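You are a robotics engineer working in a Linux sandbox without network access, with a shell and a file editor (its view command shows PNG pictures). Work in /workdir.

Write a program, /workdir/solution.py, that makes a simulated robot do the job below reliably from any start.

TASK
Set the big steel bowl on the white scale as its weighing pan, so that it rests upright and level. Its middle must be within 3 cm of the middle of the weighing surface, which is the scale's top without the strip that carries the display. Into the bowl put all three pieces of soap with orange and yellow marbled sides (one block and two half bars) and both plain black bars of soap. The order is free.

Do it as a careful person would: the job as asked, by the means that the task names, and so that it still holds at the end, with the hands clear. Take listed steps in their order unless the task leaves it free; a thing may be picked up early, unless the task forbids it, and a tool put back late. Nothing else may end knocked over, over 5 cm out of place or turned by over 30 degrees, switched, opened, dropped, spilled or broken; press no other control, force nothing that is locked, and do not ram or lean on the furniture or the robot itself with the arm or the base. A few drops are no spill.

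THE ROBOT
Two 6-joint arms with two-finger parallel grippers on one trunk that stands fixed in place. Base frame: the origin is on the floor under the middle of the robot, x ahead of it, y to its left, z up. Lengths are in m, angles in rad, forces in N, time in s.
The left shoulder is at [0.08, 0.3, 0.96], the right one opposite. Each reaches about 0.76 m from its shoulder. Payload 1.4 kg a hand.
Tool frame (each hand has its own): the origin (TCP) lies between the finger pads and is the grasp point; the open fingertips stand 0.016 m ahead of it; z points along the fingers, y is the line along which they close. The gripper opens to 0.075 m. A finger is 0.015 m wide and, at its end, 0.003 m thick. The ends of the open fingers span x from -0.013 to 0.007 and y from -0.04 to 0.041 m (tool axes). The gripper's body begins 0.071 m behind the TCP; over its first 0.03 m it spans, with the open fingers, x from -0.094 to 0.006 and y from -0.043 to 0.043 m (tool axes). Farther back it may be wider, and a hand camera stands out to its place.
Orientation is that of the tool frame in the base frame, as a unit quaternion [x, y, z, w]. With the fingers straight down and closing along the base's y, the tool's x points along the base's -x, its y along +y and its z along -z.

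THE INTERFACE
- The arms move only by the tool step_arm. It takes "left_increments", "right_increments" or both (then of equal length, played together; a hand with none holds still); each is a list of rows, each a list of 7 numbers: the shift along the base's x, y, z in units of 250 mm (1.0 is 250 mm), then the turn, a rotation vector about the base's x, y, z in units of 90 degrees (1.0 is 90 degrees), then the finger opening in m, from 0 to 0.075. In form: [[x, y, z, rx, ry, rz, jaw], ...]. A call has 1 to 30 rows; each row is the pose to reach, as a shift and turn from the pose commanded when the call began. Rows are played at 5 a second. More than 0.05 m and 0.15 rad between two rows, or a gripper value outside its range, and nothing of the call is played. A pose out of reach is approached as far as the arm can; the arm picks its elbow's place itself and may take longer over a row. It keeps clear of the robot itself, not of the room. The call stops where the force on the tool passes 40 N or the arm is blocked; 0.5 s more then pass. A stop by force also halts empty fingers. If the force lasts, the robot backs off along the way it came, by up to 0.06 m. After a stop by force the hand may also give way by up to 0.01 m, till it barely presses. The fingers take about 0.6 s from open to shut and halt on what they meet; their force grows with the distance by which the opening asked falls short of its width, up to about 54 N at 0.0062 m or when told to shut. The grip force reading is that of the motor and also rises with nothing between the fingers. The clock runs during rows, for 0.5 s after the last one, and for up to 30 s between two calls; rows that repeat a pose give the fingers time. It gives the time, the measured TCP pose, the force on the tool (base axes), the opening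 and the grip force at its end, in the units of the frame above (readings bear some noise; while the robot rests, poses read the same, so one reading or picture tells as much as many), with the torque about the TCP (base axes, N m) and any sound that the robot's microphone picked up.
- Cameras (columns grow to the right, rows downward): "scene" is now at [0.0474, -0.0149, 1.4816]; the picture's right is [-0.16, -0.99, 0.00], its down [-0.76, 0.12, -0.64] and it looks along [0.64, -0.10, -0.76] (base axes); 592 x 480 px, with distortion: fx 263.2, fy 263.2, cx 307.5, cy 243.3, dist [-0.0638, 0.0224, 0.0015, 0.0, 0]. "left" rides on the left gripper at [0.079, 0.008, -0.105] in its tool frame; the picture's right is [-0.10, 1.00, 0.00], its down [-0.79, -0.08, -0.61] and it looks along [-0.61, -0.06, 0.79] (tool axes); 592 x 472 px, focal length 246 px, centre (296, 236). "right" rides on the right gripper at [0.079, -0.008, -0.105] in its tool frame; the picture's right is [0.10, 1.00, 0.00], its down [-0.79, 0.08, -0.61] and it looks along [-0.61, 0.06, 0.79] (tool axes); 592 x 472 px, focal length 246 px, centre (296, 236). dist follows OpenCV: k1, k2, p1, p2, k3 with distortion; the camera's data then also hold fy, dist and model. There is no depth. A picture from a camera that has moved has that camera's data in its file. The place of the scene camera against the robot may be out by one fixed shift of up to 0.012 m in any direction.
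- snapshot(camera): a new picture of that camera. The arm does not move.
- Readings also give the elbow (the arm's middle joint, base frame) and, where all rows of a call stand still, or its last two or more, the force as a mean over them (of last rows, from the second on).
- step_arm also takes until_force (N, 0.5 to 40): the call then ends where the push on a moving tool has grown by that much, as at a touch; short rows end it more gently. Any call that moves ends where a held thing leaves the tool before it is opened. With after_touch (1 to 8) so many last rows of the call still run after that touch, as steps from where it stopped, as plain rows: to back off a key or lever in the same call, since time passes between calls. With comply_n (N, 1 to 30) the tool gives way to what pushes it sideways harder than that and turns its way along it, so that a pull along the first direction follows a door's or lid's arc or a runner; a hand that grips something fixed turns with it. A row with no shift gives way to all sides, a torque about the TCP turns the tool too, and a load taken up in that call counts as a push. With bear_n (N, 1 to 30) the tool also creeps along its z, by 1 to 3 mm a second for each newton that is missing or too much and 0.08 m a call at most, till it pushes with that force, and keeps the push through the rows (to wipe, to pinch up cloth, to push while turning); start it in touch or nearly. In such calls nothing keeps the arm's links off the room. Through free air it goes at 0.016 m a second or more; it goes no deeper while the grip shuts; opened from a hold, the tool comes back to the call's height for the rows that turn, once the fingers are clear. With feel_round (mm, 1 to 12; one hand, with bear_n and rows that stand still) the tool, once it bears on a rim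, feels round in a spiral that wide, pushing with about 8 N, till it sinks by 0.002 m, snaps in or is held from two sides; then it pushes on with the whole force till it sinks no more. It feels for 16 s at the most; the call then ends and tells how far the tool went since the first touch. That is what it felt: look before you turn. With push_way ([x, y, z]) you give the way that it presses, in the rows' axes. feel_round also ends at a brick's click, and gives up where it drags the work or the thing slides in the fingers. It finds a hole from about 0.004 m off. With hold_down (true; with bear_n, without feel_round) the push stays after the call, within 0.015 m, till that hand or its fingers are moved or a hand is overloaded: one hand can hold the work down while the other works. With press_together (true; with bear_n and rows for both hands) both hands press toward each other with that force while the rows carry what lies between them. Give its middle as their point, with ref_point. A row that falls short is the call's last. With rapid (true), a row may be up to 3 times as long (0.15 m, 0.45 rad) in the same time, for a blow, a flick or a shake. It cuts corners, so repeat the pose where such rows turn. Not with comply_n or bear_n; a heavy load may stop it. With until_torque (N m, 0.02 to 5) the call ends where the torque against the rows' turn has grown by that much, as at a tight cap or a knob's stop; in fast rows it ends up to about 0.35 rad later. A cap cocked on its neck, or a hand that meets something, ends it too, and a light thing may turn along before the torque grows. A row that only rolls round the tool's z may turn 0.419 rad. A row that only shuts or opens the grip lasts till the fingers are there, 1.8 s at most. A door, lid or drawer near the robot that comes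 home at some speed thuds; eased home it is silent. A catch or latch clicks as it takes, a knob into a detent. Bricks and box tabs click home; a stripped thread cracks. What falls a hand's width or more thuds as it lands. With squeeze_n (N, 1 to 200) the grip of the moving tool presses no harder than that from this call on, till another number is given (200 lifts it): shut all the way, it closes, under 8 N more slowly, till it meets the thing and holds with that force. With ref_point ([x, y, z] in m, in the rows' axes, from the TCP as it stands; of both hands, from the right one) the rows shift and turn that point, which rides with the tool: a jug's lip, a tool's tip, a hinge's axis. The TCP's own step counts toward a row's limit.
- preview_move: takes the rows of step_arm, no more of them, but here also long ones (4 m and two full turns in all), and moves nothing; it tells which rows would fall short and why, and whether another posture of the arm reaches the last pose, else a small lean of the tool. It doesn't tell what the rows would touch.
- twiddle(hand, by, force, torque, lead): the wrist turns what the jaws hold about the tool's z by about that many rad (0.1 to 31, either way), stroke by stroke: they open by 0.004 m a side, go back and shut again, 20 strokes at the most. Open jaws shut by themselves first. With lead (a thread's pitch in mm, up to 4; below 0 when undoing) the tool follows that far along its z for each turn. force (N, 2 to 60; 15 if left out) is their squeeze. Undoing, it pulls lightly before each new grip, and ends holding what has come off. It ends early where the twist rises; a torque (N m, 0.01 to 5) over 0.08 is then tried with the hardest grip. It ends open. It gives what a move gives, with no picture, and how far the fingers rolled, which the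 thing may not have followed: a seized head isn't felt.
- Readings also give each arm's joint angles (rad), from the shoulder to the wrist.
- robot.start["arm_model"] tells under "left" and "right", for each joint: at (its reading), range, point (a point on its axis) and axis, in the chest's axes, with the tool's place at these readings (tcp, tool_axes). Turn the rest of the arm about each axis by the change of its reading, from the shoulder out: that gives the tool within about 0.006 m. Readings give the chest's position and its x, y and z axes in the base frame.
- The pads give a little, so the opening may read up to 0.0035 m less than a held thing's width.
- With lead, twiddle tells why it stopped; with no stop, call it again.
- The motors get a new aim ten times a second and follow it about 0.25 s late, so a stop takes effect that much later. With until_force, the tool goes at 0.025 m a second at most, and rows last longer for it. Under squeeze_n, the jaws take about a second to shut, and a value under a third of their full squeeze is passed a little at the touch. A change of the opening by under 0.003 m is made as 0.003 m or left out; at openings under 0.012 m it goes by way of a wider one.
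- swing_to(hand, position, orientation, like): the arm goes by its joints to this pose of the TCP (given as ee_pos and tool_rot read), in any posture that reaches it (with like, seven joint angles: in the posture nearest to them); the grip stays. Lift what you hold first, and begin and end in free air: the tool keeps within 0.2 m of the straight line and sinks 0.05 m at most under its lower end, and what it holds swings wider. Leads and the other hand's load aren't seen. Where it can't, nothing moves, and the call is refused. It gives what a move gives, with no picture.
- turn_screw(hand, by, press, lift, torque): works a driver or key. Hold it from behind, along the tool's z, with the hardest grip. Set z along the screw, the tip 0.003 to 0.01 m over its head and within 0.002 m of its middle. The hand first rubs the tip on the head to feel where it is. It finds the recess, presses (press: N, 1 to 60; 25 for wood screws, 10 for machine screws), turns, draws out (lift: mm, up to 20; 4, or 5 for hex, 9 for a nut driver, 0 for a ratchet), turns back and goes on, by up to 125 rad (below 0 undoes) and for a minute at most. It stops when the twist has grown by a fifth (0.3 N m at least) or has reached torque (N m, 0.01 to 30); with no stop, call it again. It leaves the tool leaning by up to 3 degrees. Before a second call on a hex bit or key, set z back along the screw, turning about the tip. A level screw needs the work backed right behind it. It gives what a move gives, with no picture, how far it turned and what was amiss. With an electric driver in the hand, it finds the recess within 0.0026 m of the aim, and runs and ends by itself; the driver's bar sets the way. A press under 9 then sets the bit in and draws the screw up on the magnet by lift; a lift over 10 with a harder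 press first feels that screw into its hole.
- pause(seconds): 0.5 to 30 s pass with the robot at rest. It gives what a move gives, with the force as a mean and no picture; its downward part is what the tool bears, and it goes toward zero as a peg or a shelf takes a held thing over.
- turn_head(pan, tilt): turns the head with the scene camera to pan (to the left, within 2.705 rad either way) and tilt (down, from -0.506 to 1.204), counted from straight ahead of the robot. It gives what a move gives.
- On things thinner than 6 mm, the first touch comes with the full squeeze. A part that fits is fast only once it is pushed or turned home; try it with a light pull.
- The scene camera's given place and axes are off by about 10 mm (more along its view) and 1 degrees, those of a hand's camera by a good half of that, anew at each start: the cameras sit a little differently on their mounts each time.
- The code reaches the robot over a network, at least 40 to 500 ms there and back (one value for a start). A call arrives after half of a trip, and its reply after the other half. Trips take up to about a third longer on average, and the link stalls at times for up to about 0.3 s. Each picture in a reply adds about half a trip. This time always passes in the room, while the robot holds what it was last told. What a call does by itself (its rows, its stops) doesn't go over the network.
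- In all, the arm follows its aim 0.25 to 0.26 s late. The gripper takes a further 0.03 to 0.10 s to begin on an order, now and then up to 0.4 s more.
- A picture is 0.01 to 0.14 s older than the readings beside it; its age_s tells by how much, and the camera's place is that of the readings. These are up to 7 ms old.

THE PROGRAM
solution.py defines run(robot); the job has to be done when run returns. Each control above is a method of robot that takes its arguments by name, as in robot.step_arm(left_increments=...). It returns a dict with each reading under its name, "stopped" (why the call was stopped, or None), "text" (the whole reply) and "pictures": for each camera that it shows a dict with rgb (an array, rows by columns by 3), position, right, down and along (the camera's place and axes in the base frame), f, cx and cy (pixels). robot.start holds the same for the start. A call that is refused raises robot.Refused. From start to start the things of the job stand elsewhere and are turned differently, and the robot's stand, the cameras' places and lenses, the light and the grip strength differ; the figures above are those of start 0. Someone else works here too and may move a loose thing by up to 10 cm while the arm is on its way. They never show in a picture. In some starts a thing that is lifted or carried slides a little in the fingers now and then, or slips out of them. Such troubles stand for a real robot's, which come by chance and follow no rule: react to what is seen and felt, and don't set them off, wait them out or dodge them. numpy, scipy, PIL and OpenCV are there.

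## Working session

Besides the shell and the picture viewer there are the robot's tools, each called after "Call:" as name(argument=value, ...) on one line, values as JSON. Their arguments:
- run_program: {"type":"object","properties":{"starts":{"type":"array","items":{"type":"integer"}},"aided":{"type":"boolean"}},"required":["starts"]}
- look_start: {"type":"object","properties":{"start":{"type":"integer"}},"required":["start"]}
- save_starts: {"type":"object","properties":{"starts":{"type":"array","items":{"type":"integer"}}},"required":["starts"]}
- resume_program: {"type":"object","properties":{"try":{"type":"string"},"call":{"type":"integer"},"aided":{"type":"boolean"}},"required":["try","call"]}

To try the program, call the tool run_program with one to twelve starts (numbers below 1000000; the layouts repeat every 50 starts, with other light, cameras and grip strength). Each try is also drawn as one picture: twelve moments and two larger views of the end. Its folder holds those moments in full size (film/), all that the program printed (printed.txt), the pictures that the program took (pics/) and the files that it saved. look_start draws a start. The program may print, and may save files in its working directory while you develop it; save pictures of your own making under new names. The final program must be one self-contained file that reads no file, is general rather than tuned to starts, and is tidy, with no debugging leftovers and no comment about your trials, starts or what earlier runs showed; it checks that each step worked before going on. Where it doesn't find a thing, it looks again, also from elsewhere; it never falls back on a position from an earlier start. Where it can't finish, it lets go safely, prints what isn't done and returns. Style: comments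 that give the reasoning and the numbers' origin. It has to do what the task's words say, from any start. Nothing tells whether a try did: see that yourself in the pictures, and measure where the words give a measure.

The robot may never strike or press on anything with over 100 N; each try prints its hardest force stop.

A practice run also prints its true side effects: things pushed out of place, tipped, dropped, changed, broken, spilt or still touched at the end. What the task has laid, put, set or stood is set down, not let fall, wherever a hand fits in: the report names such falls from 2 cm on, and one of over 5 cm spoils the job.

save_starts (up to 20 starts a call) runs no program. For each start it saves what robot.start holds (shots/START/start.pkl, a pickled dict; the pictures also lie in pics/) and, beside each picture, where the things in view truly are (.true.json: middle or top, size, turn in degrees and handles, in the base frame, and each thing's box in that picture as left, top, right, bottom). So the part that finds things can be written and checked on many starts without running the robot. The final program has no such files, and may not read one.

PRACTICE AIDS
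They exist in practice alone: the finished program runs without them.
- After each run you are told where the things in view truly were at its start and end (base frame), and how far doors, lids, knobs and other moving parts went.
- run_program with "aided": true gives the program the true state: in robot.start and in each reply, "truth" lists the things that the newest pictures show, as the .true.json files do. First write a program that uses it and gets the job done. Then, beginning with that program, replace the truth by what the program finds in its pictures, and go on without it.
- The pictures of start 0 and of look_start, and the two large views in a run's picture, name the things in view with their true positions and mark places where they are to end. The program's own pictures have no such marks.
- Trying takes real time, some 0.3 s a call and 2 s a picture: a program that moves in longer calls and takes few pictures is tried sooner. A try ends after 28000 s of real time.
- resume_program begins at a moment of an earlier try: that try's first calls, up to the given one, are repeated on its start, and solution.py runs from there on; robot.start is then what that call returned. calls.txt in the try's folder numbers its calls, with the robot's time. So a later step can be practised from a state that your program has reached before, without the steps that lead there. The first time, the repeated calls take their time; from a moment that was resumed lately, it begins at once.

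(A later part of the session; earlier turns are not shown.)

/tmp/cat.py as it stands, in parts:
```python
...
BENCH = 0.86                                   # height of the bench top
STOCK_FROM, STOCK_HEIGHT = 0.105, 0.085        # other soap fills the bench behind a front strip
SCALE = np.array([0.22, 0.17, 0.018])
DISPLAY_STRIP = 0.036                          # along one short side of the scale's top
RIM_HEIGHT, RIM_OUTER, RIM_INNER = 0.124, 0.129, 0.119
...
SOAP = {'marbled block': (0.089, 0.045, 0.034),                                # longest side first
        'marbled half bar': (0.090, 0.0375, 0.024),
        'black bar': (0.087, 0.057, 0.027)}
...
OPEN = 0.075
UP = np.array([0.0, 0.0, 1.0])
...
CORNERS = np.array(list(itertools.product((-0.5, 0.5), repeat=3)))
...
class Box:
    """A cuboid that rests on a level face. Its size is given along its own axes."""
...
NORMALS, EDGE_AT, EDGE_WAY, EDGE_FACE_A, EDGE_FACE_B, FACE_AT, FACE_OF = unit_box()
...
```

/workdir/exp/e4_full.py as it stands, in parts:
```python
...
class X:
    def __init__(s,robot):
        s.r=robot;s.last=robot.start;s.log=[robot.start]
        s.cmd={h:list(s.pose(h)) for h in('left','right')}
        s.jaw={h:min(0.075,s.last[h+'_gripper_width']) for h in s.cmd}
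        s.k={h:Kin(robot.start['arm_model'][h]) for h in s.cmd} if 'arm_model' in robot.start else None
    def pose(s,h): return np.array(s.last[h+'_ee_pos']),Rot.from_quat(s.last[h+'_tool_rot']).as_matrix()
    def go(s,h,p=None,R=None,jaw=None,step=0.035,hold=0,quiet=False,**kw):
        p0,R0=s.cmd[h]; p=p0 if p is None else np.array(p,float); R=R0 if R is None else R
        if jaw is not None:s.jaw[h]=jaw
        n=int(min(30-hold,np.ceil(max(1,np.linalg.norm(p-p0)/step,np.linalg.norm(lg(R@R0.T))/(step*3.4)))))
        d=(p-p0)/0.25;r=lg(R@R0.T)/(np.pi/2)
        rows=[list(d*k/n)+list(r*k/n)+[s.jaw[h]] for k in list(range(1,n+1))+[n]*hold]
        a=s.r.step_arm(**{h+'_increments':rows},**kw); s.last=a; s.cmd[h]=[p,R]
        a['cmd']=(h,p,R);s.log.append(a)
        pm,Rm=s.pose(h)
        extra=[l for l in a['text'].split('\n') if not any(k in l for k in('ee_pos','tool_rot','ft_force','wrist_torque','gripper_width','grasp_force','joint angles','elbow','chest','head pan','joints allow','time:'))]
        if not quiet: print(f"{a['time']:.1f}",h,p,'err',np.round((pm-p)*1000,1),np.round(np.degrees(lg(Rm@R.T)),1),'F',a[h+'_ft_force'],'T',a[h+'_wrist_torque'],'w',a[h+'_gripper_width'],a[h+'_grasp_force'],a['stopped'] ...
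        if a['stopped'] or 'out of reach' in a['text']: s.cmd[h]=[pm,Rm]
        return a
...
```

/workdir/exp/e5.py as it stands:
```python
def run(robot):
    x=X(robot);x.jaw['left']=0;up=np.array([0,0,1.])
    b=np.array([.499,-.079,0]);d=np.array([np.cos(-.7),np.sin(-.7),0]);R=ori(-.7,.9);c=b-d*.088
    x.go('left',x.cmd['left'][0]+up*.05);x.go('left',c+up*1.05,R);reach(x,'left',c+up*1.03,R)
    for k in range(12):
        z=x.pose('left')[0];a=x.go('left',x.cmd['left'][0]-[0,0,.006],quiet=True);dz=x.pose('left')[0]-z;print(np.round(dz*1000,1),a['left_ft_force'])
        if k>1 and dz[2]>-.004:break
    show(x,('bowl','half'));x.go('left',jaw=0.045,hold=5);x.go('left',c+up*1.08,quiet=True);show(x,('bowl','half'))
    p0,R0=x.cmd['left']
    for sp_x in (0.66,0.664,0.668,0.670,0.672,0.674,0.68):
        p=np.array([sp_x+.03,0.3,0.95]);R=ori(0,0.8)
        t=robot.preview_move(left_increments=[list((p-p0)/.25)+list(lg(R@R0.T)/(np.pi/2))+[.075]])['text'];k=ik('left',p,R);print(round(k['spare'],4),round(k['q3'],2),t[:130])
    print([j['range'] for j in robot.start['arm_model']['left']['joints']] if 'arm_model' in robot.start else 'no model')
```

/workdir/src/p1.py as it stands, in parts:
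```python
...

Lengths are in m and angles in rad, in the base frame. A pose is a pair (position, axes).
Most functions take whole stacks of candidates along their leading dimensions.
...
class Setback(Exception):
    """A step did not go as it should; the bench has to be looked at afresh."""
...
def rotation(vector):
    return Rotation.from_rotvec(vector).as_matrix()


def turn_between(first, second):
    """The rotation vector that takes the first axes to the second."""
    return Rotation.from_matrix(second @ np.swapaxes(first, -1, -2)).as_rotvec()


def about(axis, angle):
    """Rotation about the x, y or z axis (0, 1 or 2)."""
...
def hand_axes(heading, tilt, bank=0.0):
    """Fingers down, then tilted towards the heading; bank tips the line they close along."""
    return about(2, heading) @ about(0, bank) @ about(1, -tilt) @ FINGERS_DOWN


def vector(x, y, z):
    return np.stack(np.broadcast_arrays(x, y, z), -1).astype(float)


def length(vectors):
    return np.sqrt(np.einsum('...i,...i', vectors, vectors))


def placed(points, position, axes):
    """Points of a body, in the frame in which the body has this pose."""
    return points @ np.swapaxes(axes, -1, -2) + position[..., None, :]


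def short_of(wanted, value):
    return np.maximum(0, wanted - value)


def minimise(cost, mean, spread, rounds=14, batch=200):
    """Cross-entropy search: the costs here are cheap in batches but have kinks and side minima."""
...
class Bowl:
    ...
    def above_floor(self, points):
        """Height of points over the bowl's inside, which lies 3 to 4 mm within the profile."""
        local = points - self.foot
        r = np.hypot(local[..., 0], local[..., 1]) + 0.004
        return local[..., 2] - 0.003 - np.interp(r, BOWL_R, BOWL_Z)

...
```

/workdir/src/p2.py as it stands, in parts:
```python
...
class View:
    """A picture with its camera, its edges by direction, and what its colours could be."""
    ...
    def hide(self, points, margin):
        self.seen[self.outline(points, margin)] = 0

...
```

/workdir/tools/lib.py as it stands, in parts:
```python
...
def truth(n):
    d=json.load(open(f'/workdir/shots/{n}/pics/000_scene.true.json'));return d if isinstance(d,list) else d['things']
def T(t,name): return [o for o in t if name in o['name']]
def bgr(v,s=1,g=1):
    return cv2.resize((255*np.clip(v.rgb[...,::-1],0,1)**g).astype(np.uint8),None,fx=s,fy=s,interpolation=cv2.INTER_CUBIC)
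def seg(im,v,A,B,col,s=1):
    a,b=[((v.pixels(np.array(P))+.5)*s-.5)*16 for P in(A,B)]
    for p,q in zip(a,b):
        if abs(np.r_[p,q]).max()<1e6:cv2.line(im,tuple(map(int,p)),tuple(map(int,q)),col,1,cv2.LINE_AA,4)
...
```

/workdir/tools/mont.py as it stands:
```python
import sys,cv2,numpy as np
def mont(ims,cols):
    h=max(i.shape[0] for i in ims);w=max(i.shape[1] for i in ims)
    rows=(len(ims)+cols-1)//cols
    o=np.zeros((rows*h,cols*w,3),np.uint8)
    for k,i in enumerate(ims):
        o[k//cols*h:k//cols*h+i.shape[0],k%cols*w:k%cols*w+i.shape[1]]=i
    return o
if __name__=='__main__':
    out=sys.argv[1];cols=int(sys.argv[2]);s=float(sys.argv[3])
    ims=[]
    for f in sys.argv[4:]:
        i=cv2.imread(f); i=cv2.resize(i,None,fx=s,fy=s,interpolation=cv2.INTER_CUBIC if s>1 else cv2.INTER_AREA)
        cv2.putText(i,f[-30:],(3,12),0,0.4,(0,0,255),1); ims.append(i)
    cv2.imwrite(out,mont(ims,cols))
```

View /workdir/view/a.png

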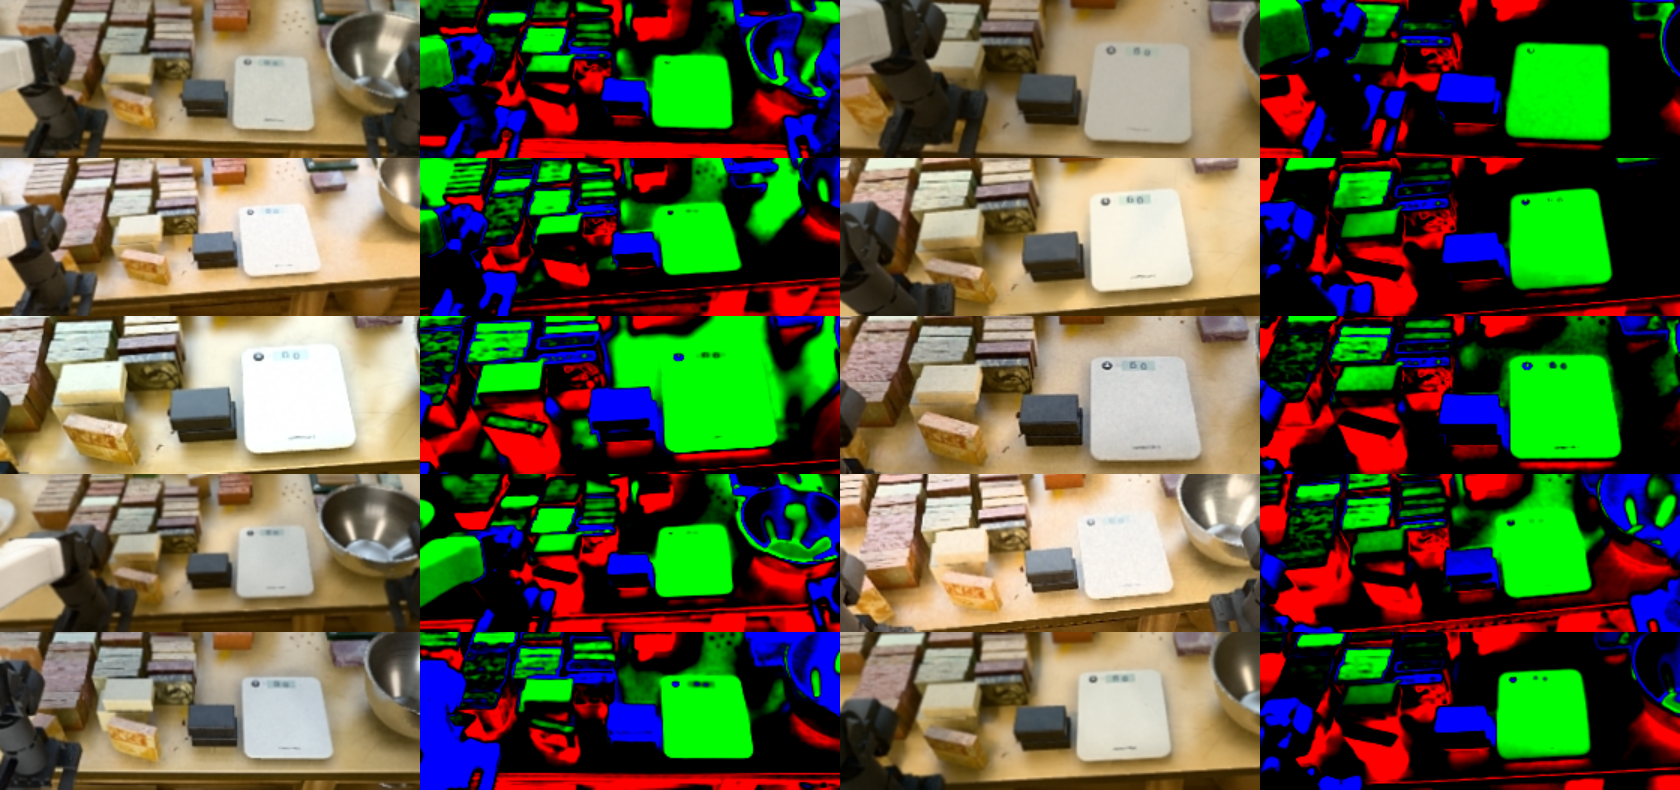

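```bash
cd /workdir/src; cat > p3.py <<'E'
# ----------------------------------------------------------------------------- kinematics

# Link lengths and joint ranges, as the robot's arm model gives them.
UPPER_ARM, FOREARM, ELBOW_KINK, WRIST_LINK = 0.264, np.hypot(0.245, 0.06), np.arctan2(0.06, 0.245), 0.074
SHOULDER_OUT = 0.02
WRIST_TO_TCP = np.array([0.044, 0.0, 0.1663])
WRIST_RANGE = np.array([1.535, 1.535, 2.059])                  # pitch, yaw and roll, either way
POINTING_AHEAD = np.array([[0.0, 0.0, 1.0], [0.0, 1.0, 0.0], [-1.0, 0.0, 0.0]])


def shoulder(side):
    return np.array([0.06, 0.3 * side, 0.96])


def joints_for(side, position, axes):
    """The six joint angles for a pose, and the length by which the arm could still stretch."""
    x, z = axes[..., 0], axes[..., 2]
    wrist = position - axes @ WRIST_TO_TCP - shoulder(side)
    swing = np.arctan2(wrist[..., 1], wrist[..., 0])
    c, s = np.cos(swing), np.sin(swing)
    pitch = np.arctan2(-z[..., 2], z[..., 0] * c + z[..., 1] * s)
    yaw = np.arcsin(np.clip(z[..., 1] * c - z[..., 0] * s, -1, 1))
    out = np.hypot(wrist[..., 0], wrist[..., 1]) - SHOULDER_OUT - WRIST_LINK * np.cos(pitch)
    up = wrist[..., 2] + WRIST_LINK * np.sin(pitch)
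    span = np.hypot(out, up)
    bend = np.arccos(np.clip((span ** 2 - UPPER_ARM ** 2 - FOREARM ** 2) / (2 * UPPER_ARM * FOREARM), -1, 1))
    lift = np.arctan2(out, up) - np.arctan2(FOREARM * np.sin(bend), UPPER_ARM + FOREARM * np.cos(bend))
    unrolled = -vector(np.sin(pitch) * c, np.sin(pitch) * s, np.cos(pitch))
    roll = np.arctan2((np.cross(unrolled, x) * z).sum(-1), (unrolled * x).sum(-1))
    flex = pitch - (lift + bend + ELBOW_KINK - np.pi / 2)
    return np.stack([swing, lift, bend, flex, yaw, roll], -1), UPPER_ARM + FOREARM - span


def pose_for(side, joints):
    swing, lift, bend, flex, yaw, roll = np.moveaxis(joints, -1, 0)
    pitch = lift + bend + ELBOW_KINK + flex - np.pi / 2
    out = SHOULDER_OUT + UPPER_ARM * np.sin(lift) + FOREARM * np.sin(lift + bend) + WRIST_LINK * np.cos(pitch)
    up = UPPER_ARM * np.cos(lift) + FOREARM * np.cos(lift + bend) - WRIST_LINK * np.sin(pitch)
    axes = about(2, swing) @ about(1, pitch) @ about(2, yaw) @ POINTING_AHEAD @ about(2, roll)
    return shoulder(side) + vector(out * np.cos(swing), out * np.sin(swing), up) + axes @ WRIST_TO_TCP, axes


def joint_slack(joints):
    """What is left of the tightest joint's range, at 0.1 m per rad so that it compares with lengths."""
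    return 0.1 * np.minimum((WRIST_RANGE - abs(joints[..., 3:])).min(-1), 2.6 - joints[..., 2])


def hand_shape(opening):
    """The hand as spheres in the tool frame: centres and radii. The first FINGER_SPHERES are fingers."""
    spheres = []
    for way in (1, -1):
        for t in (0, 0.1, 0.2, 0.32, 0.45, 0.6, 0.8, 1):        # from the tip of the wedge to its base
            radius = 0.0015 + 0.009 * t ** 1.5
            front, back = 0.006 - 0.002 * t - radius, -0.003 - 0.087 * t + radius
            spheres += [(x, way * (opening / 2 + radius), 0.015 - 0.076 * t, radius)
                        for x in (front, (front + back) / 2, back)]
    spheres += [(x, y, -0.086, 0.017) for x in (-0.079, -0.044, -0.009) for y in (-0.03, -0.01, 0.01, 0.03)]
    spheres += [(-0.044, 0, z, 0.035) for z in (-0.12, -0.145, -0.17)]                     # wrist
    spheres += [(x, 0, -0.123 + 0.12 * x, 0.007) for x in np.arange(-0.005, 0.07, 0.01)]   # camera stalk
    spheres += [(0.085, 0, -0.113, 0.021)]                                                 # camera
    spheres = np.array(spheres)
    return spheres[:, :3], spheres[:, 3]


FINGER_SPHERES = 48
# The finger's outline as its own camera sees it: x, distance outside the pad's face, z.
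FINGER_OUTLINE = np.array([[-0.070, 0.0, -0.044], [-0.012, 0.0, 0.010], [0.005, 0.002, 0.016],
                           [0.005, 0.009, -0.020], [0.004, 0.018, -0.045]])


# ------------------------------------------------------------------------------------ arms

class Arm:
    """One arm. It is told true poses and allows for how far its readings were seen to be off."""

    def __init__(self, robot, name):
        self.robot, self.name, self.side = robot, name, 1 if name == 'left' else -1
        self.note(robot.start)
        self.aim = self.reading                                # the pose last commanded
        self.opening = OPEN                                    # the opening last commanded
        self.load = np.zeros((0, 3))                           # points of what it holds, tool frame
        self.shift, self.twist = np.zeros(3), np.eye(3)        # from the pose read to the true one
        self.looks = 0
        picture, (position, axes) = robot.start['pictures'][name], self.reading
        self.camera_at = (picture['position'] - position) @ axes
        self.camera_axes = axes.T @ np.array([picture[way] for way in ('right', 'down', 'along')]).T

    def note(self, reply):
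        self.reading = (np.array(reply[self.name + '_ee_pos']),
                        Rotation.from_quat(reply[self.name + '_tool_rot']).as_matrix())
        self.width = reply[self.name + '_gripper_width']

    @property
    def pose(self):
        return self.reading[0] + self.shift, self.twist @ self.reading[1]

    def as_read(self, position, axes):
        return position - self.shift, self.twist.T @ axes

    def slack(self, position, axes):
        """How far within the arm's reach a pose lies."""
        joints, spare = joints_for(self.side, *self.as_read(position, axes))
        return np.minimum(spare, joint_slack(joints))

    def within_reach(self, position, axes):
        """Draw a command back from beyond full stretch, where the robot would discard it."""
        for _ in range(3):
            beyond = 0.001 - joints_for(self.side, position, axes)[1]
            if beyond > 0:
                outward = position - axes @ WRIST_TO_TCP - shoulder(self.side) + WRIST_LINK * UP
                position = position - outward / length(outward) * beyond
        return position, axes

    def play(self, poses, pace=0.03, hold=0):
        """Command poses (as read) in turn, at most pace per row; hold adds rows at the last one."""
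        path = [self.aim]
        for position, axes in (self.within_reach(*pose) for pose in poses):
            start, start_axes = path[-1]
            turn = turn_between(start_axes, axes)
            count = int(np.ceil(max(length(position - start) / pace, length(turn) / (4 * pace), 0.01)))
            path += [(start + (position - start) * k / count, rotation(turn * k / count) @ start_axes)
                     for k in range(1, count + 1)]
        path = path[1:] + path[-1:] * hold
        for at in range(0, len(path), 30):
            part = path[at:at + 30]
            rows = [[*(position - self.aim[0]) / 0.25, *turn_between(self.aim[1], axes) / (np.pi / 2), self.opening]
                    for position, axes in part]
            reply = self.robot.step_arm(**{self.name + '_increments': rows})
            self.note(reply)
            # After a stop or a row out of reach the robot counts on from where the hand is.
            self.aim = self.reading if reply['stopped'] or 'out of reach' in reply['text'] else part[-1]
            if len(self.load) and self.width < self.held_width / 2:
                self.load = self.load[:0]
                raise Setback('it slipped out of the fingers')
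            if reply['stopped']:
                raise Setback('the arm was stopped: %s' % reply['stopped'])

    def set_opening(self, opening, give=0.0):
        """Move the fingers; give lifts the command meanwhile, as the arm stops pressing down."""
        self.opening = float(np.clip(opening, 0, OPEN))
        self.play([(self.aim[0] + give * UP, self.aim[1])], hold=4)

    def move(self, position, axes, pace=0.015, tolerance=0.002):
        """Go straight to a pose and work off the sag. Gives the distance that is left."""
        goal, goal_axes = self.as_read(position, axes)
        for attempt in range(4):
            miss, turn = goal - self.reading[0], turn_between(self.reading[1], goal_axes)
            if attempt and length(miss) < tolerance and length(turn) < 0.02:
                break
            gain = 0.8 if attempt else 1.0
            lead = self.aim[0] + gain * miss - goal
            # The arm is a spring of about 0.3 N per mm: this bound keeps a blocked hand under 10 N.
            lead *= min(1, 0.03 / (length(lead) + 1e-9))
            lead_turn = np.clip(turn_between(goal_axes, rotation(gain * turn) @ self.aim[1]), -0.1, 0.1)
            self.play([(goal + lead, rotation(lead_turn) @ goal_axes)], pace)
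        return length(goal - self.reading[0])

    def travel(self, position, axes, room):
        """Go to a pose in an arc that keeps the hand and its load clear of the room's things."""
        first, last = (joints_for(self.side, *pose)[0] for pose in (self.reading, self.as_read(position, axes)))
        centres, radii = hand_shape(max(self.width, self.opening))
        coarse = np.r_[0:FINGER_SPHERES:4, 2:FINGER_SPHERES:7, FINGER_SPHERES:len(radii):2, -1]
        load = self.load[::max(1, len(self.load) // 30)]
        centres, radii = np.vstack([centres[coarse], load]), np.r_[radii[coarse], np.zeros(len(load))]
        t = (1 - np.cos(np.linspace(0, np.pi, 20)[1:])) / 2     # closer together near both ends
        bows = np.sin(np.pi * np.outer(t, (1, 2, 3)))

        def arcs(trials):
            return first + np.outer(t, last - first) + bows @ trials.reshape(-1, 3, 6)

        def cost(trials):
            joints = arcs(trials)
            at, turned = pose_for(self.side, joints)
            points = placed(centres, at + self.shift, self.twist @ turned)
            gaps = (np.minimum(room.gap(points), room.stock_gap(points)) - radii).min(-1)
            # 35 mm covers the sag and the corners that the lagging arm cuts.
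            return (300 * np.square(short_of(0.035, gaps)).sum(1) + 30 * short_of(0.006, joint_slack(joints)).sum(1)
                    + 3 * short_of(min(0.3, first[2], last[2]), joints[..., 2]).sum(1)
                    + length(np.diff(at, axis=1)).sum(1) + 0.15 * np.square(trials).sum(1))

        raised = np.zeros(18)
        raised[1] = -0.25 * min(1, 8 * length(position - self.pose[0]))
        best, _ = minimise(cost, raised, np.repeat([0.14, 0.07, 0.04], 6), 12, 150)
        path = list(zip(*pose_for(self.side, arcs(best)[0])))
        self.play([(at + 0.006 * UP, turned) for at, turned in path])       # the arm hangs about 6 mm low

    def look(self, picture=None):
        """A view from the hand's camera, with the hand itself and its load masked."""
        picture = picture or self.robot.snapshot(camera=self.name)['pictures'][self.name]
        position, axes = self.pose
        view = View(picture, position + axes @ self.camera_at, axes @ self.camera_axes)
        centres, radii = hand_shape(self.width)
        lumps = centres[:, None] + radii[:, None, None] * NORMALS
        half = FINGER_SPHERES // 2
        for part in (lumps[:half], lumps[half:FINGER_SPHERES], self.load):
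            if len(part):
                view.hide(placed(part.reshape(-1, 3), position, axes), 4)
        view.hide(placed(CORNERS * (0.1, 0.12, 0.04) + (-0.04, 0, -0.076), position, axes), 4)
        return view

    def calibrate_camera(self, picture):
        """Find where the camera really sits, from the open fingers in a picture: it may be 8 mm off."""
        view = View(picture, self.camera_at, self.camera_axes)
        t = np.linspace(0, len(FINGER_OUTLINE) - 1, 41)
        line = np.array([np.interp(t, range(len(FINGER_OUTLINE)), part) for part in FINGER_OUTLINE.T]).T
        fingers = np.array([(line + (0, OPEN / 2, 0)) * (1, way, 1) for way in (1, -1)])
        ends = fingers[:, :-1].reshape(-1, 3), fingers[:, 1:].reshape(-1, 3)
        best = np.zeros(3)
        for blur, spread in ((3, 0.005), (0, 0.0015)):
            best, lowest = minimise(lambda some: -view.along(*(end - some[:, None] for end in ends), blur)[0].mean(1),
                                    best, [spread] * 3, 8, 400)
        return self.camera_at + best, -lowest

    def correct(self, view, pivot, score, wide=False):
        """Find the camera's true pose from a thing at pivot and set the arm's error from it.

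        score(centres, axes, blur) rates poses of the thing. Gives the score and the motion
        (shift, turn about pivot) from where the thing was expected to where it is seen.
        """
        doubt = np.array([0.012, 0.012, 0.008, 0.04, 0.04, 0.12]) * (1 if self.looks else 1.6)

        def cost(blur):
            return lambda some: (0.008 * np.square(some / doubt).sum(1)
                                 - score(pivot + some[:, :3], rotation(some[:, 3:]), blur))

        coarse = [minimise(cost(4), np.zeros(6), doubt * scale, 6, 500)[0] for scale in (0.5, 1, 1.5)]
        middle = [minimise(cost(2), start, doubt * 0.35, 7, 250)[0] for start in coarse]
        best, lowest = min((minimise(cost(0), start, doubt * 0.15, 12, 200) for start in middle), key=lambda fit: fit[1])
        return -lowest, best[:3], rotation(best[3:])

    def learn(self, pivot, shift, turn):
        """The thing at pivot showed moved by this much, so the hand is off by the opposite."""
        position, axes = self.pose
        self.shift = pivot + turn.T @ (position - pivot - shift) - self.reading[0]
        self.twist = turn.T @ self.twist
        self.looks += 1


E
cat > p4.py <<'E'
# -------------------------------------------------------------------------------- planning

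class Room:
    """What is known of the bench: its front edge, the scale, the bowl and the soap."""

    def __init__(self, front, scale, bowl, pieces=(), pile=()):
        self.front, self.scale, self.bowl = front, scale, bowl
        self.pieces, self.pile = list(pieces), list(pile)      # on the bench, and in the bowl

    @property
    def pan(self):
        """The middle of the weighing surface."""
        return self.scale.centre + self.scale.axes @ (-DISPLAY_STRIP / 2, 0, SCALE[2] / 2)

    def without(self, *pieces):
        return Room(self.front, self.scale, self.bowl, [p for p in self.pieces if p not in pieces], self.pile)

    def level_at(self, places):
        """The height of what a thing would stand on at these places."""
        over_scale = self.scale.gap(vector(places[..., 0], places[..., 1], self.scale.centre[2])) < 0
        return np.where(over_scale, self.scale.top, BENCH)

    def gap(self, points):
        gaps = points[..., 2] - BENCH
        for thing in [self.scale, self.bowl] + self.pieces + self.pile:
            if thing is not None:
                gaps = np.minimum(gaps, thing.gap(points))
        return gaps

    def stock_gap(self, points):
        """Distance from where other soap may stand: anywhere behind the strip, but not in the bowl."""
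        gaps = np.maximum(self.front + STOCK_FROM - points[..., 0], points[..., 2] - BENCH - STOCK_HEIGHT)
        if self.bowl is not None:
            gaps = np.maximum(gaps, 0.17 - length((points - self.bowl.foot)[..., :2]))
        return gaps


class Grip:
    """How to take a piece: the hand's pose on it, the way back from there, and the opening."""

    def __init__(self, position, axes, back, width, cost):
        self.position, self.axes, self.back, self.width, self.cost = position, axes, back, width, cost
        self.opening = opening_for(width)


def opening_for(width):
    return min(OPEN, width + 0.026)


STAND_OFF = 0.055        # from here the fingertips are clear of a piece and the camera shows all of it


def plan_grip(arm, room, piece, quarter, lean):
    """A grip with the fingers heading along one of the piece's four level directions.

    lean is the tilt wished for. Leaning forward, the hand takes the near end and can lay the
    piece down flat; leaning back, it takes the far end and the piece hangs deep into the bowl.
    """
    heading = piece.yaw + quarter * np.pi / 2
    run, width = piece.size[quarter % 2], piece.size[1 - quarter % 2]
    ahead = about(2, heading)[:, 0]
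    centres, radii = hand_shape(opening_for(width))
    finger = np.arange(len(radii)) < FINGER_SPHERES
    under = [other for other in room.pieces if other.gap(piece.centre - UP * (piece.size[2] / 2 + 0.005)) < 0]
    others, skin = room.without(piece, *under), piece.skin()[::3]
    wish = np.array([lean, 0, 0, -np.sign(lean) * max(0, run / 2 - 0.019),
                     max(0, piece.size[2] / 2 - 0.016), max(0, lean) * 0.8])

    def unpack(trials):
        tilt, bank, skew, along, height, slope = trials.T
        return (piece.centre + along[:, None] * ahead + height[:, None] * UP, hand_axes(heading + skew, tilt, bank),
                hand_axes(heading + skew, slope, bank) @ -UP)

    def cost(trials):
        position, axes, back = unpack(trials)
        total = abs(trials - wish) @ (0.02, 0.05, 0.04, 0.6, 0.4, 0.005)
        # The pads' faces in the closed grip: deep enough on the piece, but not on what it lies on.
        tips = placed(hand_shape(width)[0][:FINGER_SPHERES], position, axes)[..., 2].reshape(len(trials), 2, -1).min(2)
        total += 4 * short_of(piece.bottom + 0.007, tips.min(1)) + 4 * short_of(tips.max(1), piece.top - 0.014)
        total += 4 * short_of(abs(trials[:, 3]), run / 2 - 0.014) + short_of(abs(trials[:, 1:3]), 0.2).sum(1)
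        total += short_of(trials[:, 5], 1.2) + short_of(-0.5, trials[:, 5])
        for away in (0, STAND_OFF / 2, STAND_OFF):
            at = position + away * back
            points = placed(centres, at, axes)
            margin = np.where(finger & (points[..., 2] < piece.top), 0.003, 0.014)
            total += 6 * short_of(0.01, arm.slack(at, axes))
            total += 4 * short_of(margin + radii, others.gap(points)).max(1)
            total += 4 * short_of(0.014, others.bowl.gap(points) - radii).max(1)
            for near in [piece] + under:
                total += 2 * short_of(0.006 + radii, near.gap(points))[:, 0 if near is piece else FINGER_SPHERES:].max(1)
            # Stock cannot stand right against the piece, and is the likelier the farther from it.
            stock = np.maximum(room.stock_gap(points), 0.055 - piece.gap(points))
            total += 0.7 * short_of(0.01 + radii, stock).max(1)
            if away:
                total += 3 * short_of(0.006, others.gap(skin + away * back[:, None] + 0.004 * UP).min(1))
        return total

    best, lowest = minimise(cost, wish, [0.3, 0.06, 0.08, 0.008, 0.004, 0.3], 12, 120)
    return Grip(*(part[0] for part in unpack(best[None])), width, lowest)


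class Lay:
    """How to lay a piece into the bowl: the hand's pose at the touch, and the way back from it."""

    def __init__(self, position, axes, back, cost):
        self.position, self.axes, self.back, self.cost = position, axes, back, cost


FEEL_FROM = 0.045        # the hand feels its way over this length, as the pile is known only roughly


def plan_lay(arm, room, load, width):
    """The pose that brings the middle of a held piece lowest in the bowl.

    Whatever height is left at the release the piece may still slide or topple down. The bowl is
    at the end of the arm's reach, so the hand comes in tilted, its camera outside the rim.
    """
    bowl, middle = room.bowl, load.mean(0)
    centres, radii = hand_shape(width + 0.014)
    lengthwise = np.linalg.svd(load - middle, full_matrices=False)[2][0]
    bearing = np.arctan2(*(bowl.foot - shoulder(arm.side))[1::-1])

    def unpack(trials):
        heading, tilt, roll, slope = trials.T[:4]
        return (bowl.foot + trials[:, 4:] @ about(2, bearing).T, hand_axes(bearing + heading, tilt) @ about(2, roll),
                hand_axes(bearing + heading, slope) @ -UP)

    def clearance(points):
        return np.min([bowl.above_floor(points)] + [other.gap(points) for other in room.pile], 0)

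    def cost(trials):
        position, axes, back = unpack(trials)
        piece = placed(load, position, axes)
        height = (position + axes @ middle - bowl.foot)[:, 2]
        upright = abs(axes @ lengthwise)[:, 2]
        # Rolled far, one finger would be under the piece; nearly upright, the piece would stay standing.
        total = height + 0.012 * abs(trials[:, 2]) + 0.3 * short_of(upright, 0.8) + 0.01 * upright
        touch = clearance(piece).min(1)
        total += 6 * short_of(0, touch) + 0.4 * abs(touch)
        # Pressed on its steep wall, the bowl tips at about 2 N.
        total += 2 * short_of(length((piece - bowl.foot)[..., :2]).max(1), 0.095) + short_of(abs(trials[:, 3]), 0.7)
        for away in (0, FEEL_FROM / 2, FEEL_FROM):
            at = position + away * back
            points = placed(centres, at, axes)
            total += 6 * short_of(0.007, arm.slack(at, axes))
            total += 4 * short_of(0.008 + radii, bowl.gap(points)).max(1)
            total += 2 * short_of(radii, room.without(*room.pieces).gap(points)).max(1)
            if away:
                total += 3 * short_of(away / 4, clearance(piece + away * back[:, None]).min(1))
        return total

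    starts = [[0, 0.8, roll, 0.3, -0.035, across, 0.08] for roll, across in
              ((0, 0), (0, 0.04), (0, -0.04), (1.5, 0), (-1.5, 0))]
    spread = [0.25, 0.15, 0.3, 0.2, 0.02, 0.015, 0.015]
    best, _ = min((minimise(cost, start, spread, 7, 100) for start in starts), key=lambda fit: fit[1])
    best, lowest = minimise(cost, best, np.multiply(spread, 0.4), 12, 120)
    return Lay(*(part[0] for part in unpack(best[None])), lowest)


def plan_transfer(arm, room, piece):
    """Of all ways to grip a piece, the one that is safest to take and lets it down lowest."""
    grips = [plan_grip(arm, room, piece, quarter, lean) for quarter in range(4) for lean in (0.7, -0.25)
             if piece.size[1 - quarter % 2] < OPEN - 0.012]
    best = min(grip.cost for grip in grips)
    grips = sorted((grip for grip in grips if grip.cost < best + 0.03), key=lambda grip: grip.cost)[:4]
    return min(grips, key=lambda grip: grip.cost + plan_lay(arm, room, (piece.skin() - grip.position) @ grip.axes,
                                                            grip.width).cost)


def resting_guess(kind, points, room):
    """Where a piece that is let go with these surface points will lie: down flat from its low end."""
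    middle = points.mean(0)
    lengthwise = np.linalg.svd(points - middle, full_matrices=False)[2][0]
    lengthwise *= np.sign(lengthwise[2])
    long, wide, _ = SOAP[kind]
    level = lengthwise * (1, 1, 0) / (length(lengthwise[:2]) + 1e-9)
    centre = middle + (level - lengthwise) * long / 2 * (1, 1, 0)
    under = [centre[2] - room.bowl.above_floor(centre)]
    under += [other.top for other in room.pile if other.gap(vector(*centre[:2], other.centre[2])) < 0]
    tall = min(wide, 0.04) if kind != 'black bar' else SOAP[kind][2]
    centre[2] = min(middle[2], max(under) + tall / 2 + 0.005)
    return Box(kind, centre, np.arctan2(level[1], level[0]), (long + 0.01, wide + 0.006, tall))


def rim_grip(foot, bearing, tilt):
    """The hand's pose on the bowl's wall at a bearing from its middle, and the way up that wall."""
    wall = about(2, bearing) @ about(1, 0.22)                  # the wall leans out by about 13 degrees
    axes = wall @ hand_axes(np.pi / 2, tilt)
    rim = foot + about(2, bearing) @ (0.122, 0, RIM_HEIGHT)
    return rim - 0.026 * wall[..., 2], axes, wall[..., 2]


def plan_carry(arm, bowl, goal):
    """Bearings of the grip where the bowl is taken and set down, and the hand's tilt."""
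    def cost(trials):
        total = abs(trials - (-1.75, -1.75, 0.72)) @ (0.01, 0.01, 0.06)
        for foot, bearing in ((bowl.foot, trials[:, 0]), (goal, trials[:, 1])):
            position, axes, up = rim_grip(foot, bearing, trials[:, 2])
            for away in (0, 0.08):
                total += 3 * short_of(0.025, arm.slack(position + away * up, axes))
        return total
    return minimise(cost, [-1.75, -1.75, 0.72], [0.3, 0.3, 0.1], 8)[0]


E
cat >> /workdir/tools/lib.py <<'E'
def true_room(t,bowl_on=True):
    pan=np.array(T(t,'pan')[0]['top']);o=pan*[1,1,0];k=[x for x in t if x['name']=='marbled soap bar'][0]
    P=[Box('marbled block',k['centre'],np.radians(k['yaw']+28+90),[.045,.034,.089]),
       Box('marbled half bar',o+[-.066,.29,.916],np.radians(72),[.09,.024,.0375]),Box('marbled half bar',o+[-.067,.289,.879],np.radians(72),[.09,.024,.0375]),
       Box('black bar',o+[-.022,.147,.9005],np.pi/2,[.087,.057,.027]),Box('black bar',o+[-.026,.141,.8735],np.pi/2,[.087,.057,.027])]
    b=np.array(T(t,'bowl')[0]['centre'])
    return Room(pan[0]-.122,Box('scale',o+[.018,0,.869],0,SCALE),Bowl(pan if bowl_on else [b[0],b[1],BENCH]),P)
def true_stock(pan):
    o=pan*[1,1,0];return [Box('',o+[.016,.312,.901],0,[.06,.108,.082]),Box('',o+[.136,.444,.893],0,[.3,.09,.066]),Box('',o+[.205,.229,.893],0,[.3,.088,.066]),Box('',o+[.22,.34,.893],0,[.3,.09,.066])]
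class Fake:
    def __init__(s,n): s.start=start(n)
def describe(R):
    z=R[:,2];return f'tilt {np.degrees(np.arccos(-z[2])):.0f}'
E
cat > /tmp/t2.py <<'E'
exec(open('/workdir/tools/lib.py').read())
for n in map(int,sys.argv[1:]):
    t=truth(n);room=true_room(t);arm=Arm(Fake(n),'left');pan=room.pan
    d=np.hypot(*(pan-shoulder(1))[:2]);room.bowl.foot[0]-=np.clip((d-.62)*.3,0,.014);print(n,pan,round(d,3))
    for piece in list(room.pieces):
        t0=time.time();g=plan_transfer(arm,room,piece);load=(piece.skin()-g.position)@g.axes;room=room.without(piece);l=plan_lay(arm,room,load,g.width)
        c,r=hand_shape(g.opening);pts=np.vstack([placed(c,g.position+a*g.back,g.axes) for a in(0,.03,.055)]);r=np.tile(r,3)
        st=min((b.gap(pts)-r).min() for b in true_stock(pan));u=piece.axes.T@g.axes
        P=placed(load,l.position,l.axes);q,sp=joints_for(1,l.position,l.axes);gap=np.min([room.bowl.above_floor(P)]+[b.gap(P) for b in room.pile])
        qg,spg=joints_for(1,g.position,g.axes)
        print(f' {piece.kind[-8:]:8} grip c{g.cost:.3f} w{g.width:.3f} x{g.axes[:,0].round(2)} bank{np.degrees(np.arcsin(g.axes[2,1])):.0f} off{((g.position-piece.centre)*1000).round()} sp{spg:.3f} stock{st:.3f} bowl{(room.bowl.gap(pts)-r).min():.3f} | lay c{l.cost:.3f} mid{((P.mean(0)-room.bowl.foot)*100).round(1)} {describe(l.axes)} roll{np.degrees(q[5]):.0f} gap{gap:.3f} sp{sp:.3f} {time.time()-t0:.0f}s')
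        room.pile.append(resting_guess(piece.kind,P,room))
E
cd /workdir; python /tmp/t2.py 7 9 0 10
```

```text
7 [ 0.512 -0.03   0.878] 0.56
 ed block grip c0.000 w0.045 x[0.05 0.97 0.25] bank0 off[ 0.  0. 28.] sp0.123 stock0.029 bowl0.040 | lay c0.051 mid[-1.2  1.9  4.4] tilt 37 roll15 gap0.000 sp0.075 1s
 half bar grip c0.001 w0.024 x[-0.24 -0.73 -0.64] bank0 off[ -8. -25.   3.] sp0.107 stock0.025 bowl0.015 | lay c0.047 mid[-4.7 -1.4  4.4] tilt 20 roll9 gap0.000 sp0.020 1s
 half bar grip c0.000 w0.024 x[-0.24 -0.73 -0.64] bank0 off[ -8. -25.   3.] sp0.123 stock0.021 bowl0.026 | lay c0.050 mid[3.1 4.1 4.5] tilt 25 roll24 gap0.000 sp0.012 2s
 lack bar grip c0.014 w0.057 x[-0.12  0.76 -0.63] bank1 off[ 0. 25. 11.] sp0.093 stock0.011 bowl0.014 | lay c0.062 mid[-1.9 -0.9  6.2] tilt 39 roll-18 gap0.000 sp0.070 2s
 lack bar grip c0.040 w0.057 x[-0.02  0.76 -0.65] bank0 off[ 0. 25.  9.] sp0.091 stock-0.005 bowl0.015 | lay c0.071 mid[3.5 4.  6.8] tilt 37 roll7 gap0.000 sp0.052 1s
9 [ 0.562 -0.08   0.878] 0.63
 ed block grip c0.001 w0.045 x[0.36 0.9  0.25] bank-0 off[ 0.  0. 27.] sp0.082 stock0.013 bowl0.039 | lay c0.050 mid[-1.8  1.4  4.4] tilt 38 roll3 gap-0.000 sp0.024 2s
 half bar grip c0.007 w0.024 x[-0.3  -0.7  -0.64] bank-2 off[ -8. -25.   3.] sp0.069 stock0.026 bowl0.033 | lay c0.067 mid[-2.6 -1.7  6.7] tilt 39 roll1 gap0.000 sp0.017 1s
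 half bar grip c0.003 w0.024 x[-0.25 -0.73 -0.64] bank-1 off[ -8. -25.   3.] sp0.068 stock0.021 bowl0.031 | lay c0.067 mid[-2.2 -0.9  6.7] tilt 40 roll-1 gap0.000 sp0.023 2s
 lack bar grip c0.014 w0.057 x[-0.12  0.75 -0.65] bank1 off[ 0. 25. 11.] sp0.042 stock0.010 bowl0.014 | lay c0.071 mid[2.5 4.  6.6] tilt 42 roll6 gap0.000 sp0.016 1s
 lack bar grip c0.041 w0.057 x[-0.02  0.76 -0.65] bank0 off[ 0. 25.  9.] sp0.039 stock-0.004 bowl0.015 | lay c0.069 mid[2.9 4.1 6.4] tilt 40 roll12 gap0.000 sp0.010 1s
0 [ 0.612 -0.08   0.878] 0.67
 ed block grip c0.005 w0.045 x[ 0.29 -0.92  0.25] bank-6 off[-0.  0. 28.] sp0.045 stock0.019 bowl0.040 | lay c0.057 mid[-1.3  1.4  4.8] tilt 41 roll1 gap0.005 sp0.007 1s
 half bar grip c0.010 w0.024 x[-0.3  -0.71 -0.64] bank-5 off[ -8. -25.   4.] sp0.040 stock0.027 bowl0.031 | lay c0.069 mid[-1.8  1.1  6.8] tilt 41 roll-4 gap0.000 sp0.007 1s
 half bar grip c0.006 w0.024 x[-0.27 -0.72 -0.64] bank-3 off[ -8. -25.   3.] sp0.040 stock0.023 bowl0.031 | lay c0.075 mid[2.5 4.8 6.6] tilt 44 roll21 gap0.004 sp0.007 2s
 lack bar grip c0.019 w0.057 x[-0.04  0.72 -0.69] bank5 off[ 0. 25. 10.] sp0.017 stock0.009 bowl0.020 | lay c0.099 mid[-0.3  3.9  9.9] tilt 45 roll8 gap-0.000 sp0.011 1s
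 lack bar grip c0.048 w0.057 x[-0.01  0.73 -0.68] bank4 off[ 0. 24. 10.] sp0.017 stock0.004 bowl0.016 | lay c0.099 mid[-1.4  4.   9.9] tilt 43 roll-10 gap0.000 sp0.008 1s
10 [ 0.612 -0.13   0.878] 0.7
 ed block grip c0.012 w0.034 x[-0.89  0.31 -0.34] bank0 off[ 3. -1. 29.] sp0.033 stock0.024 bowl0.045 | lay c0.071 mid[0.5 4.2 6. ] tilt 56 roll4 gap0.000 sp0.014 2s
 half bar grip c0.016 w0.024 x[-0.33 -0.93  0.15] bank-11 off[ 8. 24.  6.] sp0.022 stock0.003 bowl0.037 | lay c0.081 mid[-4.3 -1.3  6.6] tilt 54 roll-30 gap0.000 sp0.009 1s
 half bar grip c0.012 w0.024 x[-0.2  -0.75 -0.64] bank-9 off[ -8. -25.   5.] sp0.036 stock0.029 bowl0.031 | lay c0.085 mid[0.2 1.6 8.1] tilt 51 roll3 gap0.003 sp0.007 2s
 lack bar grip c0.020 w0.057 x[-0.04  0.7  -0.71] bank6 off[ 0. 24. 10.] sp0.015 stock0.010 bowl0.022 | lay c0.099 mid[-2.7 -3.7  9.7] tilt 56 roll-1 gap0.000 sp0.007 1s
 lack bar grip c0.051 w0.057 x[-0.03  0.72 -0.7 ] bank4 off[ 0. 25. 10.] sp0.013 stock0.009 bowl0.021 | lay c0.088 mid[-2.4 -4.8  8. ] tilt 56 roll-28 gap0.003 sp0.007 1s
```

```bash
cd /workdir; cat > /tmp/t3.py <<'E'
exec(open('/workdir/tools/lib.py').read())
arms=[(Arm(Fake(n),h),start(n)['pictures'][h]) for n in range(0,24) for h in('left','right')]
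views=[View(p,a.camera_at,a.camera_axes) for a,p in arms]
def ends(F):
    t=np.linspace(0,len(F)-1,41);line=np.array([np.interp(t,range(len(F)),part) for part in F.T]).T
    f=np.array([(line+(0,OPEN/2,0))*(1,w,1) for w in(1,-1)]);return f[:,:-1].reshape(-1,3),f[:,1:].reshape(-1,3)
for it in range(3):
    res=[a.calibrate_camera(p) for a,p in arms];D=np.array([r[0]-a.camera_at for r,(a,p) in zip(res,arms)]);S=np.array([r[1] for r in res])
    print(it,'mean',D.mean(0)*1000,'sd',D.std(0)*1000,'score',np.percentile(S,[0,10,50,100]))
    m=np.median(D,0);F0=FINGER_OUTLINE.copy()
    def cost(X):
        E=[ends(F0+x.reshape(-1,3)) for x in X];A=np.array([e[0] for e in E]);B=np.array([e[1] for e in E])
        return -np.mean([v.along(A-d,B-d,0 if it else 1)[0].mean(1) for v,d in zip(views,D)],0)+10*np.square(X).sum(1)
    sd=np.array([[1,0,1],[1,0,1],[1,1,1],[.3,1,1],[.3,1,.3]]).ravel()*.002+1e-6
    x,c=minimise(cost,np.zeros(15),sd,14,150);FINGER_OUTLINE=F0+x.reshape(-1,3)-m*[1,0,1];print(c,FINGER_OUTLINE*1000)
res=[a.calibrate_camera(p) for a,p in arms];S=np.array([r[1] for r in res]);ims=[]
print(np.sort(S))
for k in list(np.argsort(S)[:4])+[0,1,2,3]:
    v=views[k];d=res[k][0]-arms[k][0].camera_at;im=bgr(v,2,.6);A,B=ends(FINGER_OUTLINE);seg(im,v,(A-d)[::2],(B-d)[::2],(0,0,255),2);ims.append(im[340:700,380:820]);print(k,d*1000)
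cv2.imwrite('/workdir/view/a.png',mont(ims,4))
E
python /tmp/t3.py
```

```text
0 mean [-1.432  0.069 -2.998] sd [4.373 3.538 5.753] score [0.198 0.235 0.271 0.412]
-0.32865824573733915 [[-58.396   0.002 -57.853]
 [ -2.865  -0.004  13.362]
 [  7.903   0.29   13.353]
 [  7.63    7.656 -16.005]
 [  4.358  19.87  -38.804]]
1 mean [ 0.156  0.059 -0.537] sd [4.484 3.476 5.55 ] score [0.348 0.388 0.439 0.585]
-0.47025775774594597 [[-49.499  -0.    -51.975]
 [ -7.362  -0.004  12.085]
 [  7.657   0.944  14.669]
 [  8.255   7.164 -17.768]
 [  6.306  19.445 -41.183]]
2 mean [ 0.354  0.041 -0.975] sd [4.474 3.492 5.598] score [0.407 0.435 0.482 0.645]
-0.48917969001470457 [[-49.219   0.001 -50.262]
 [ -7.296  -0.004  12.025]
 [  8.192   0.634  14.442]
 [  8.317   7.145 -17.324]
 [  6.481  19.381 -40.854]]
[0.421 0.423 0.427 0.429 0.434 0.436 0.438 0.439 0.44  0.446 0.456 0.457 0.458 0.458 0.462 0.469 0.47  0.472 0.476 0.478 0.479 0.481 0.482 0.483 0.485 0.486 0.49  0.495 0.495 0.497 0.498 0.5   0.505
 0.514 0.518 0.519 0.524 0.525 0.527 0.532 0.538 0.544 0.549 0.559 0.564 0.566 0.587 0.637]
17 [-3.515 -2.843 -3.758]
30 [-1.602 -1.073 -0.193]
20 [-3.614 -3.426  0.66 ]
16 [ 5.417 -4.659 -7.876]
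0 [ 5.028 -4.309  1.549]
1 [-3.87  -1.159  4.041]
2 [ 0.266  4.694 -1.29 ]
3 [-1.094  6.165 -5.285]
```

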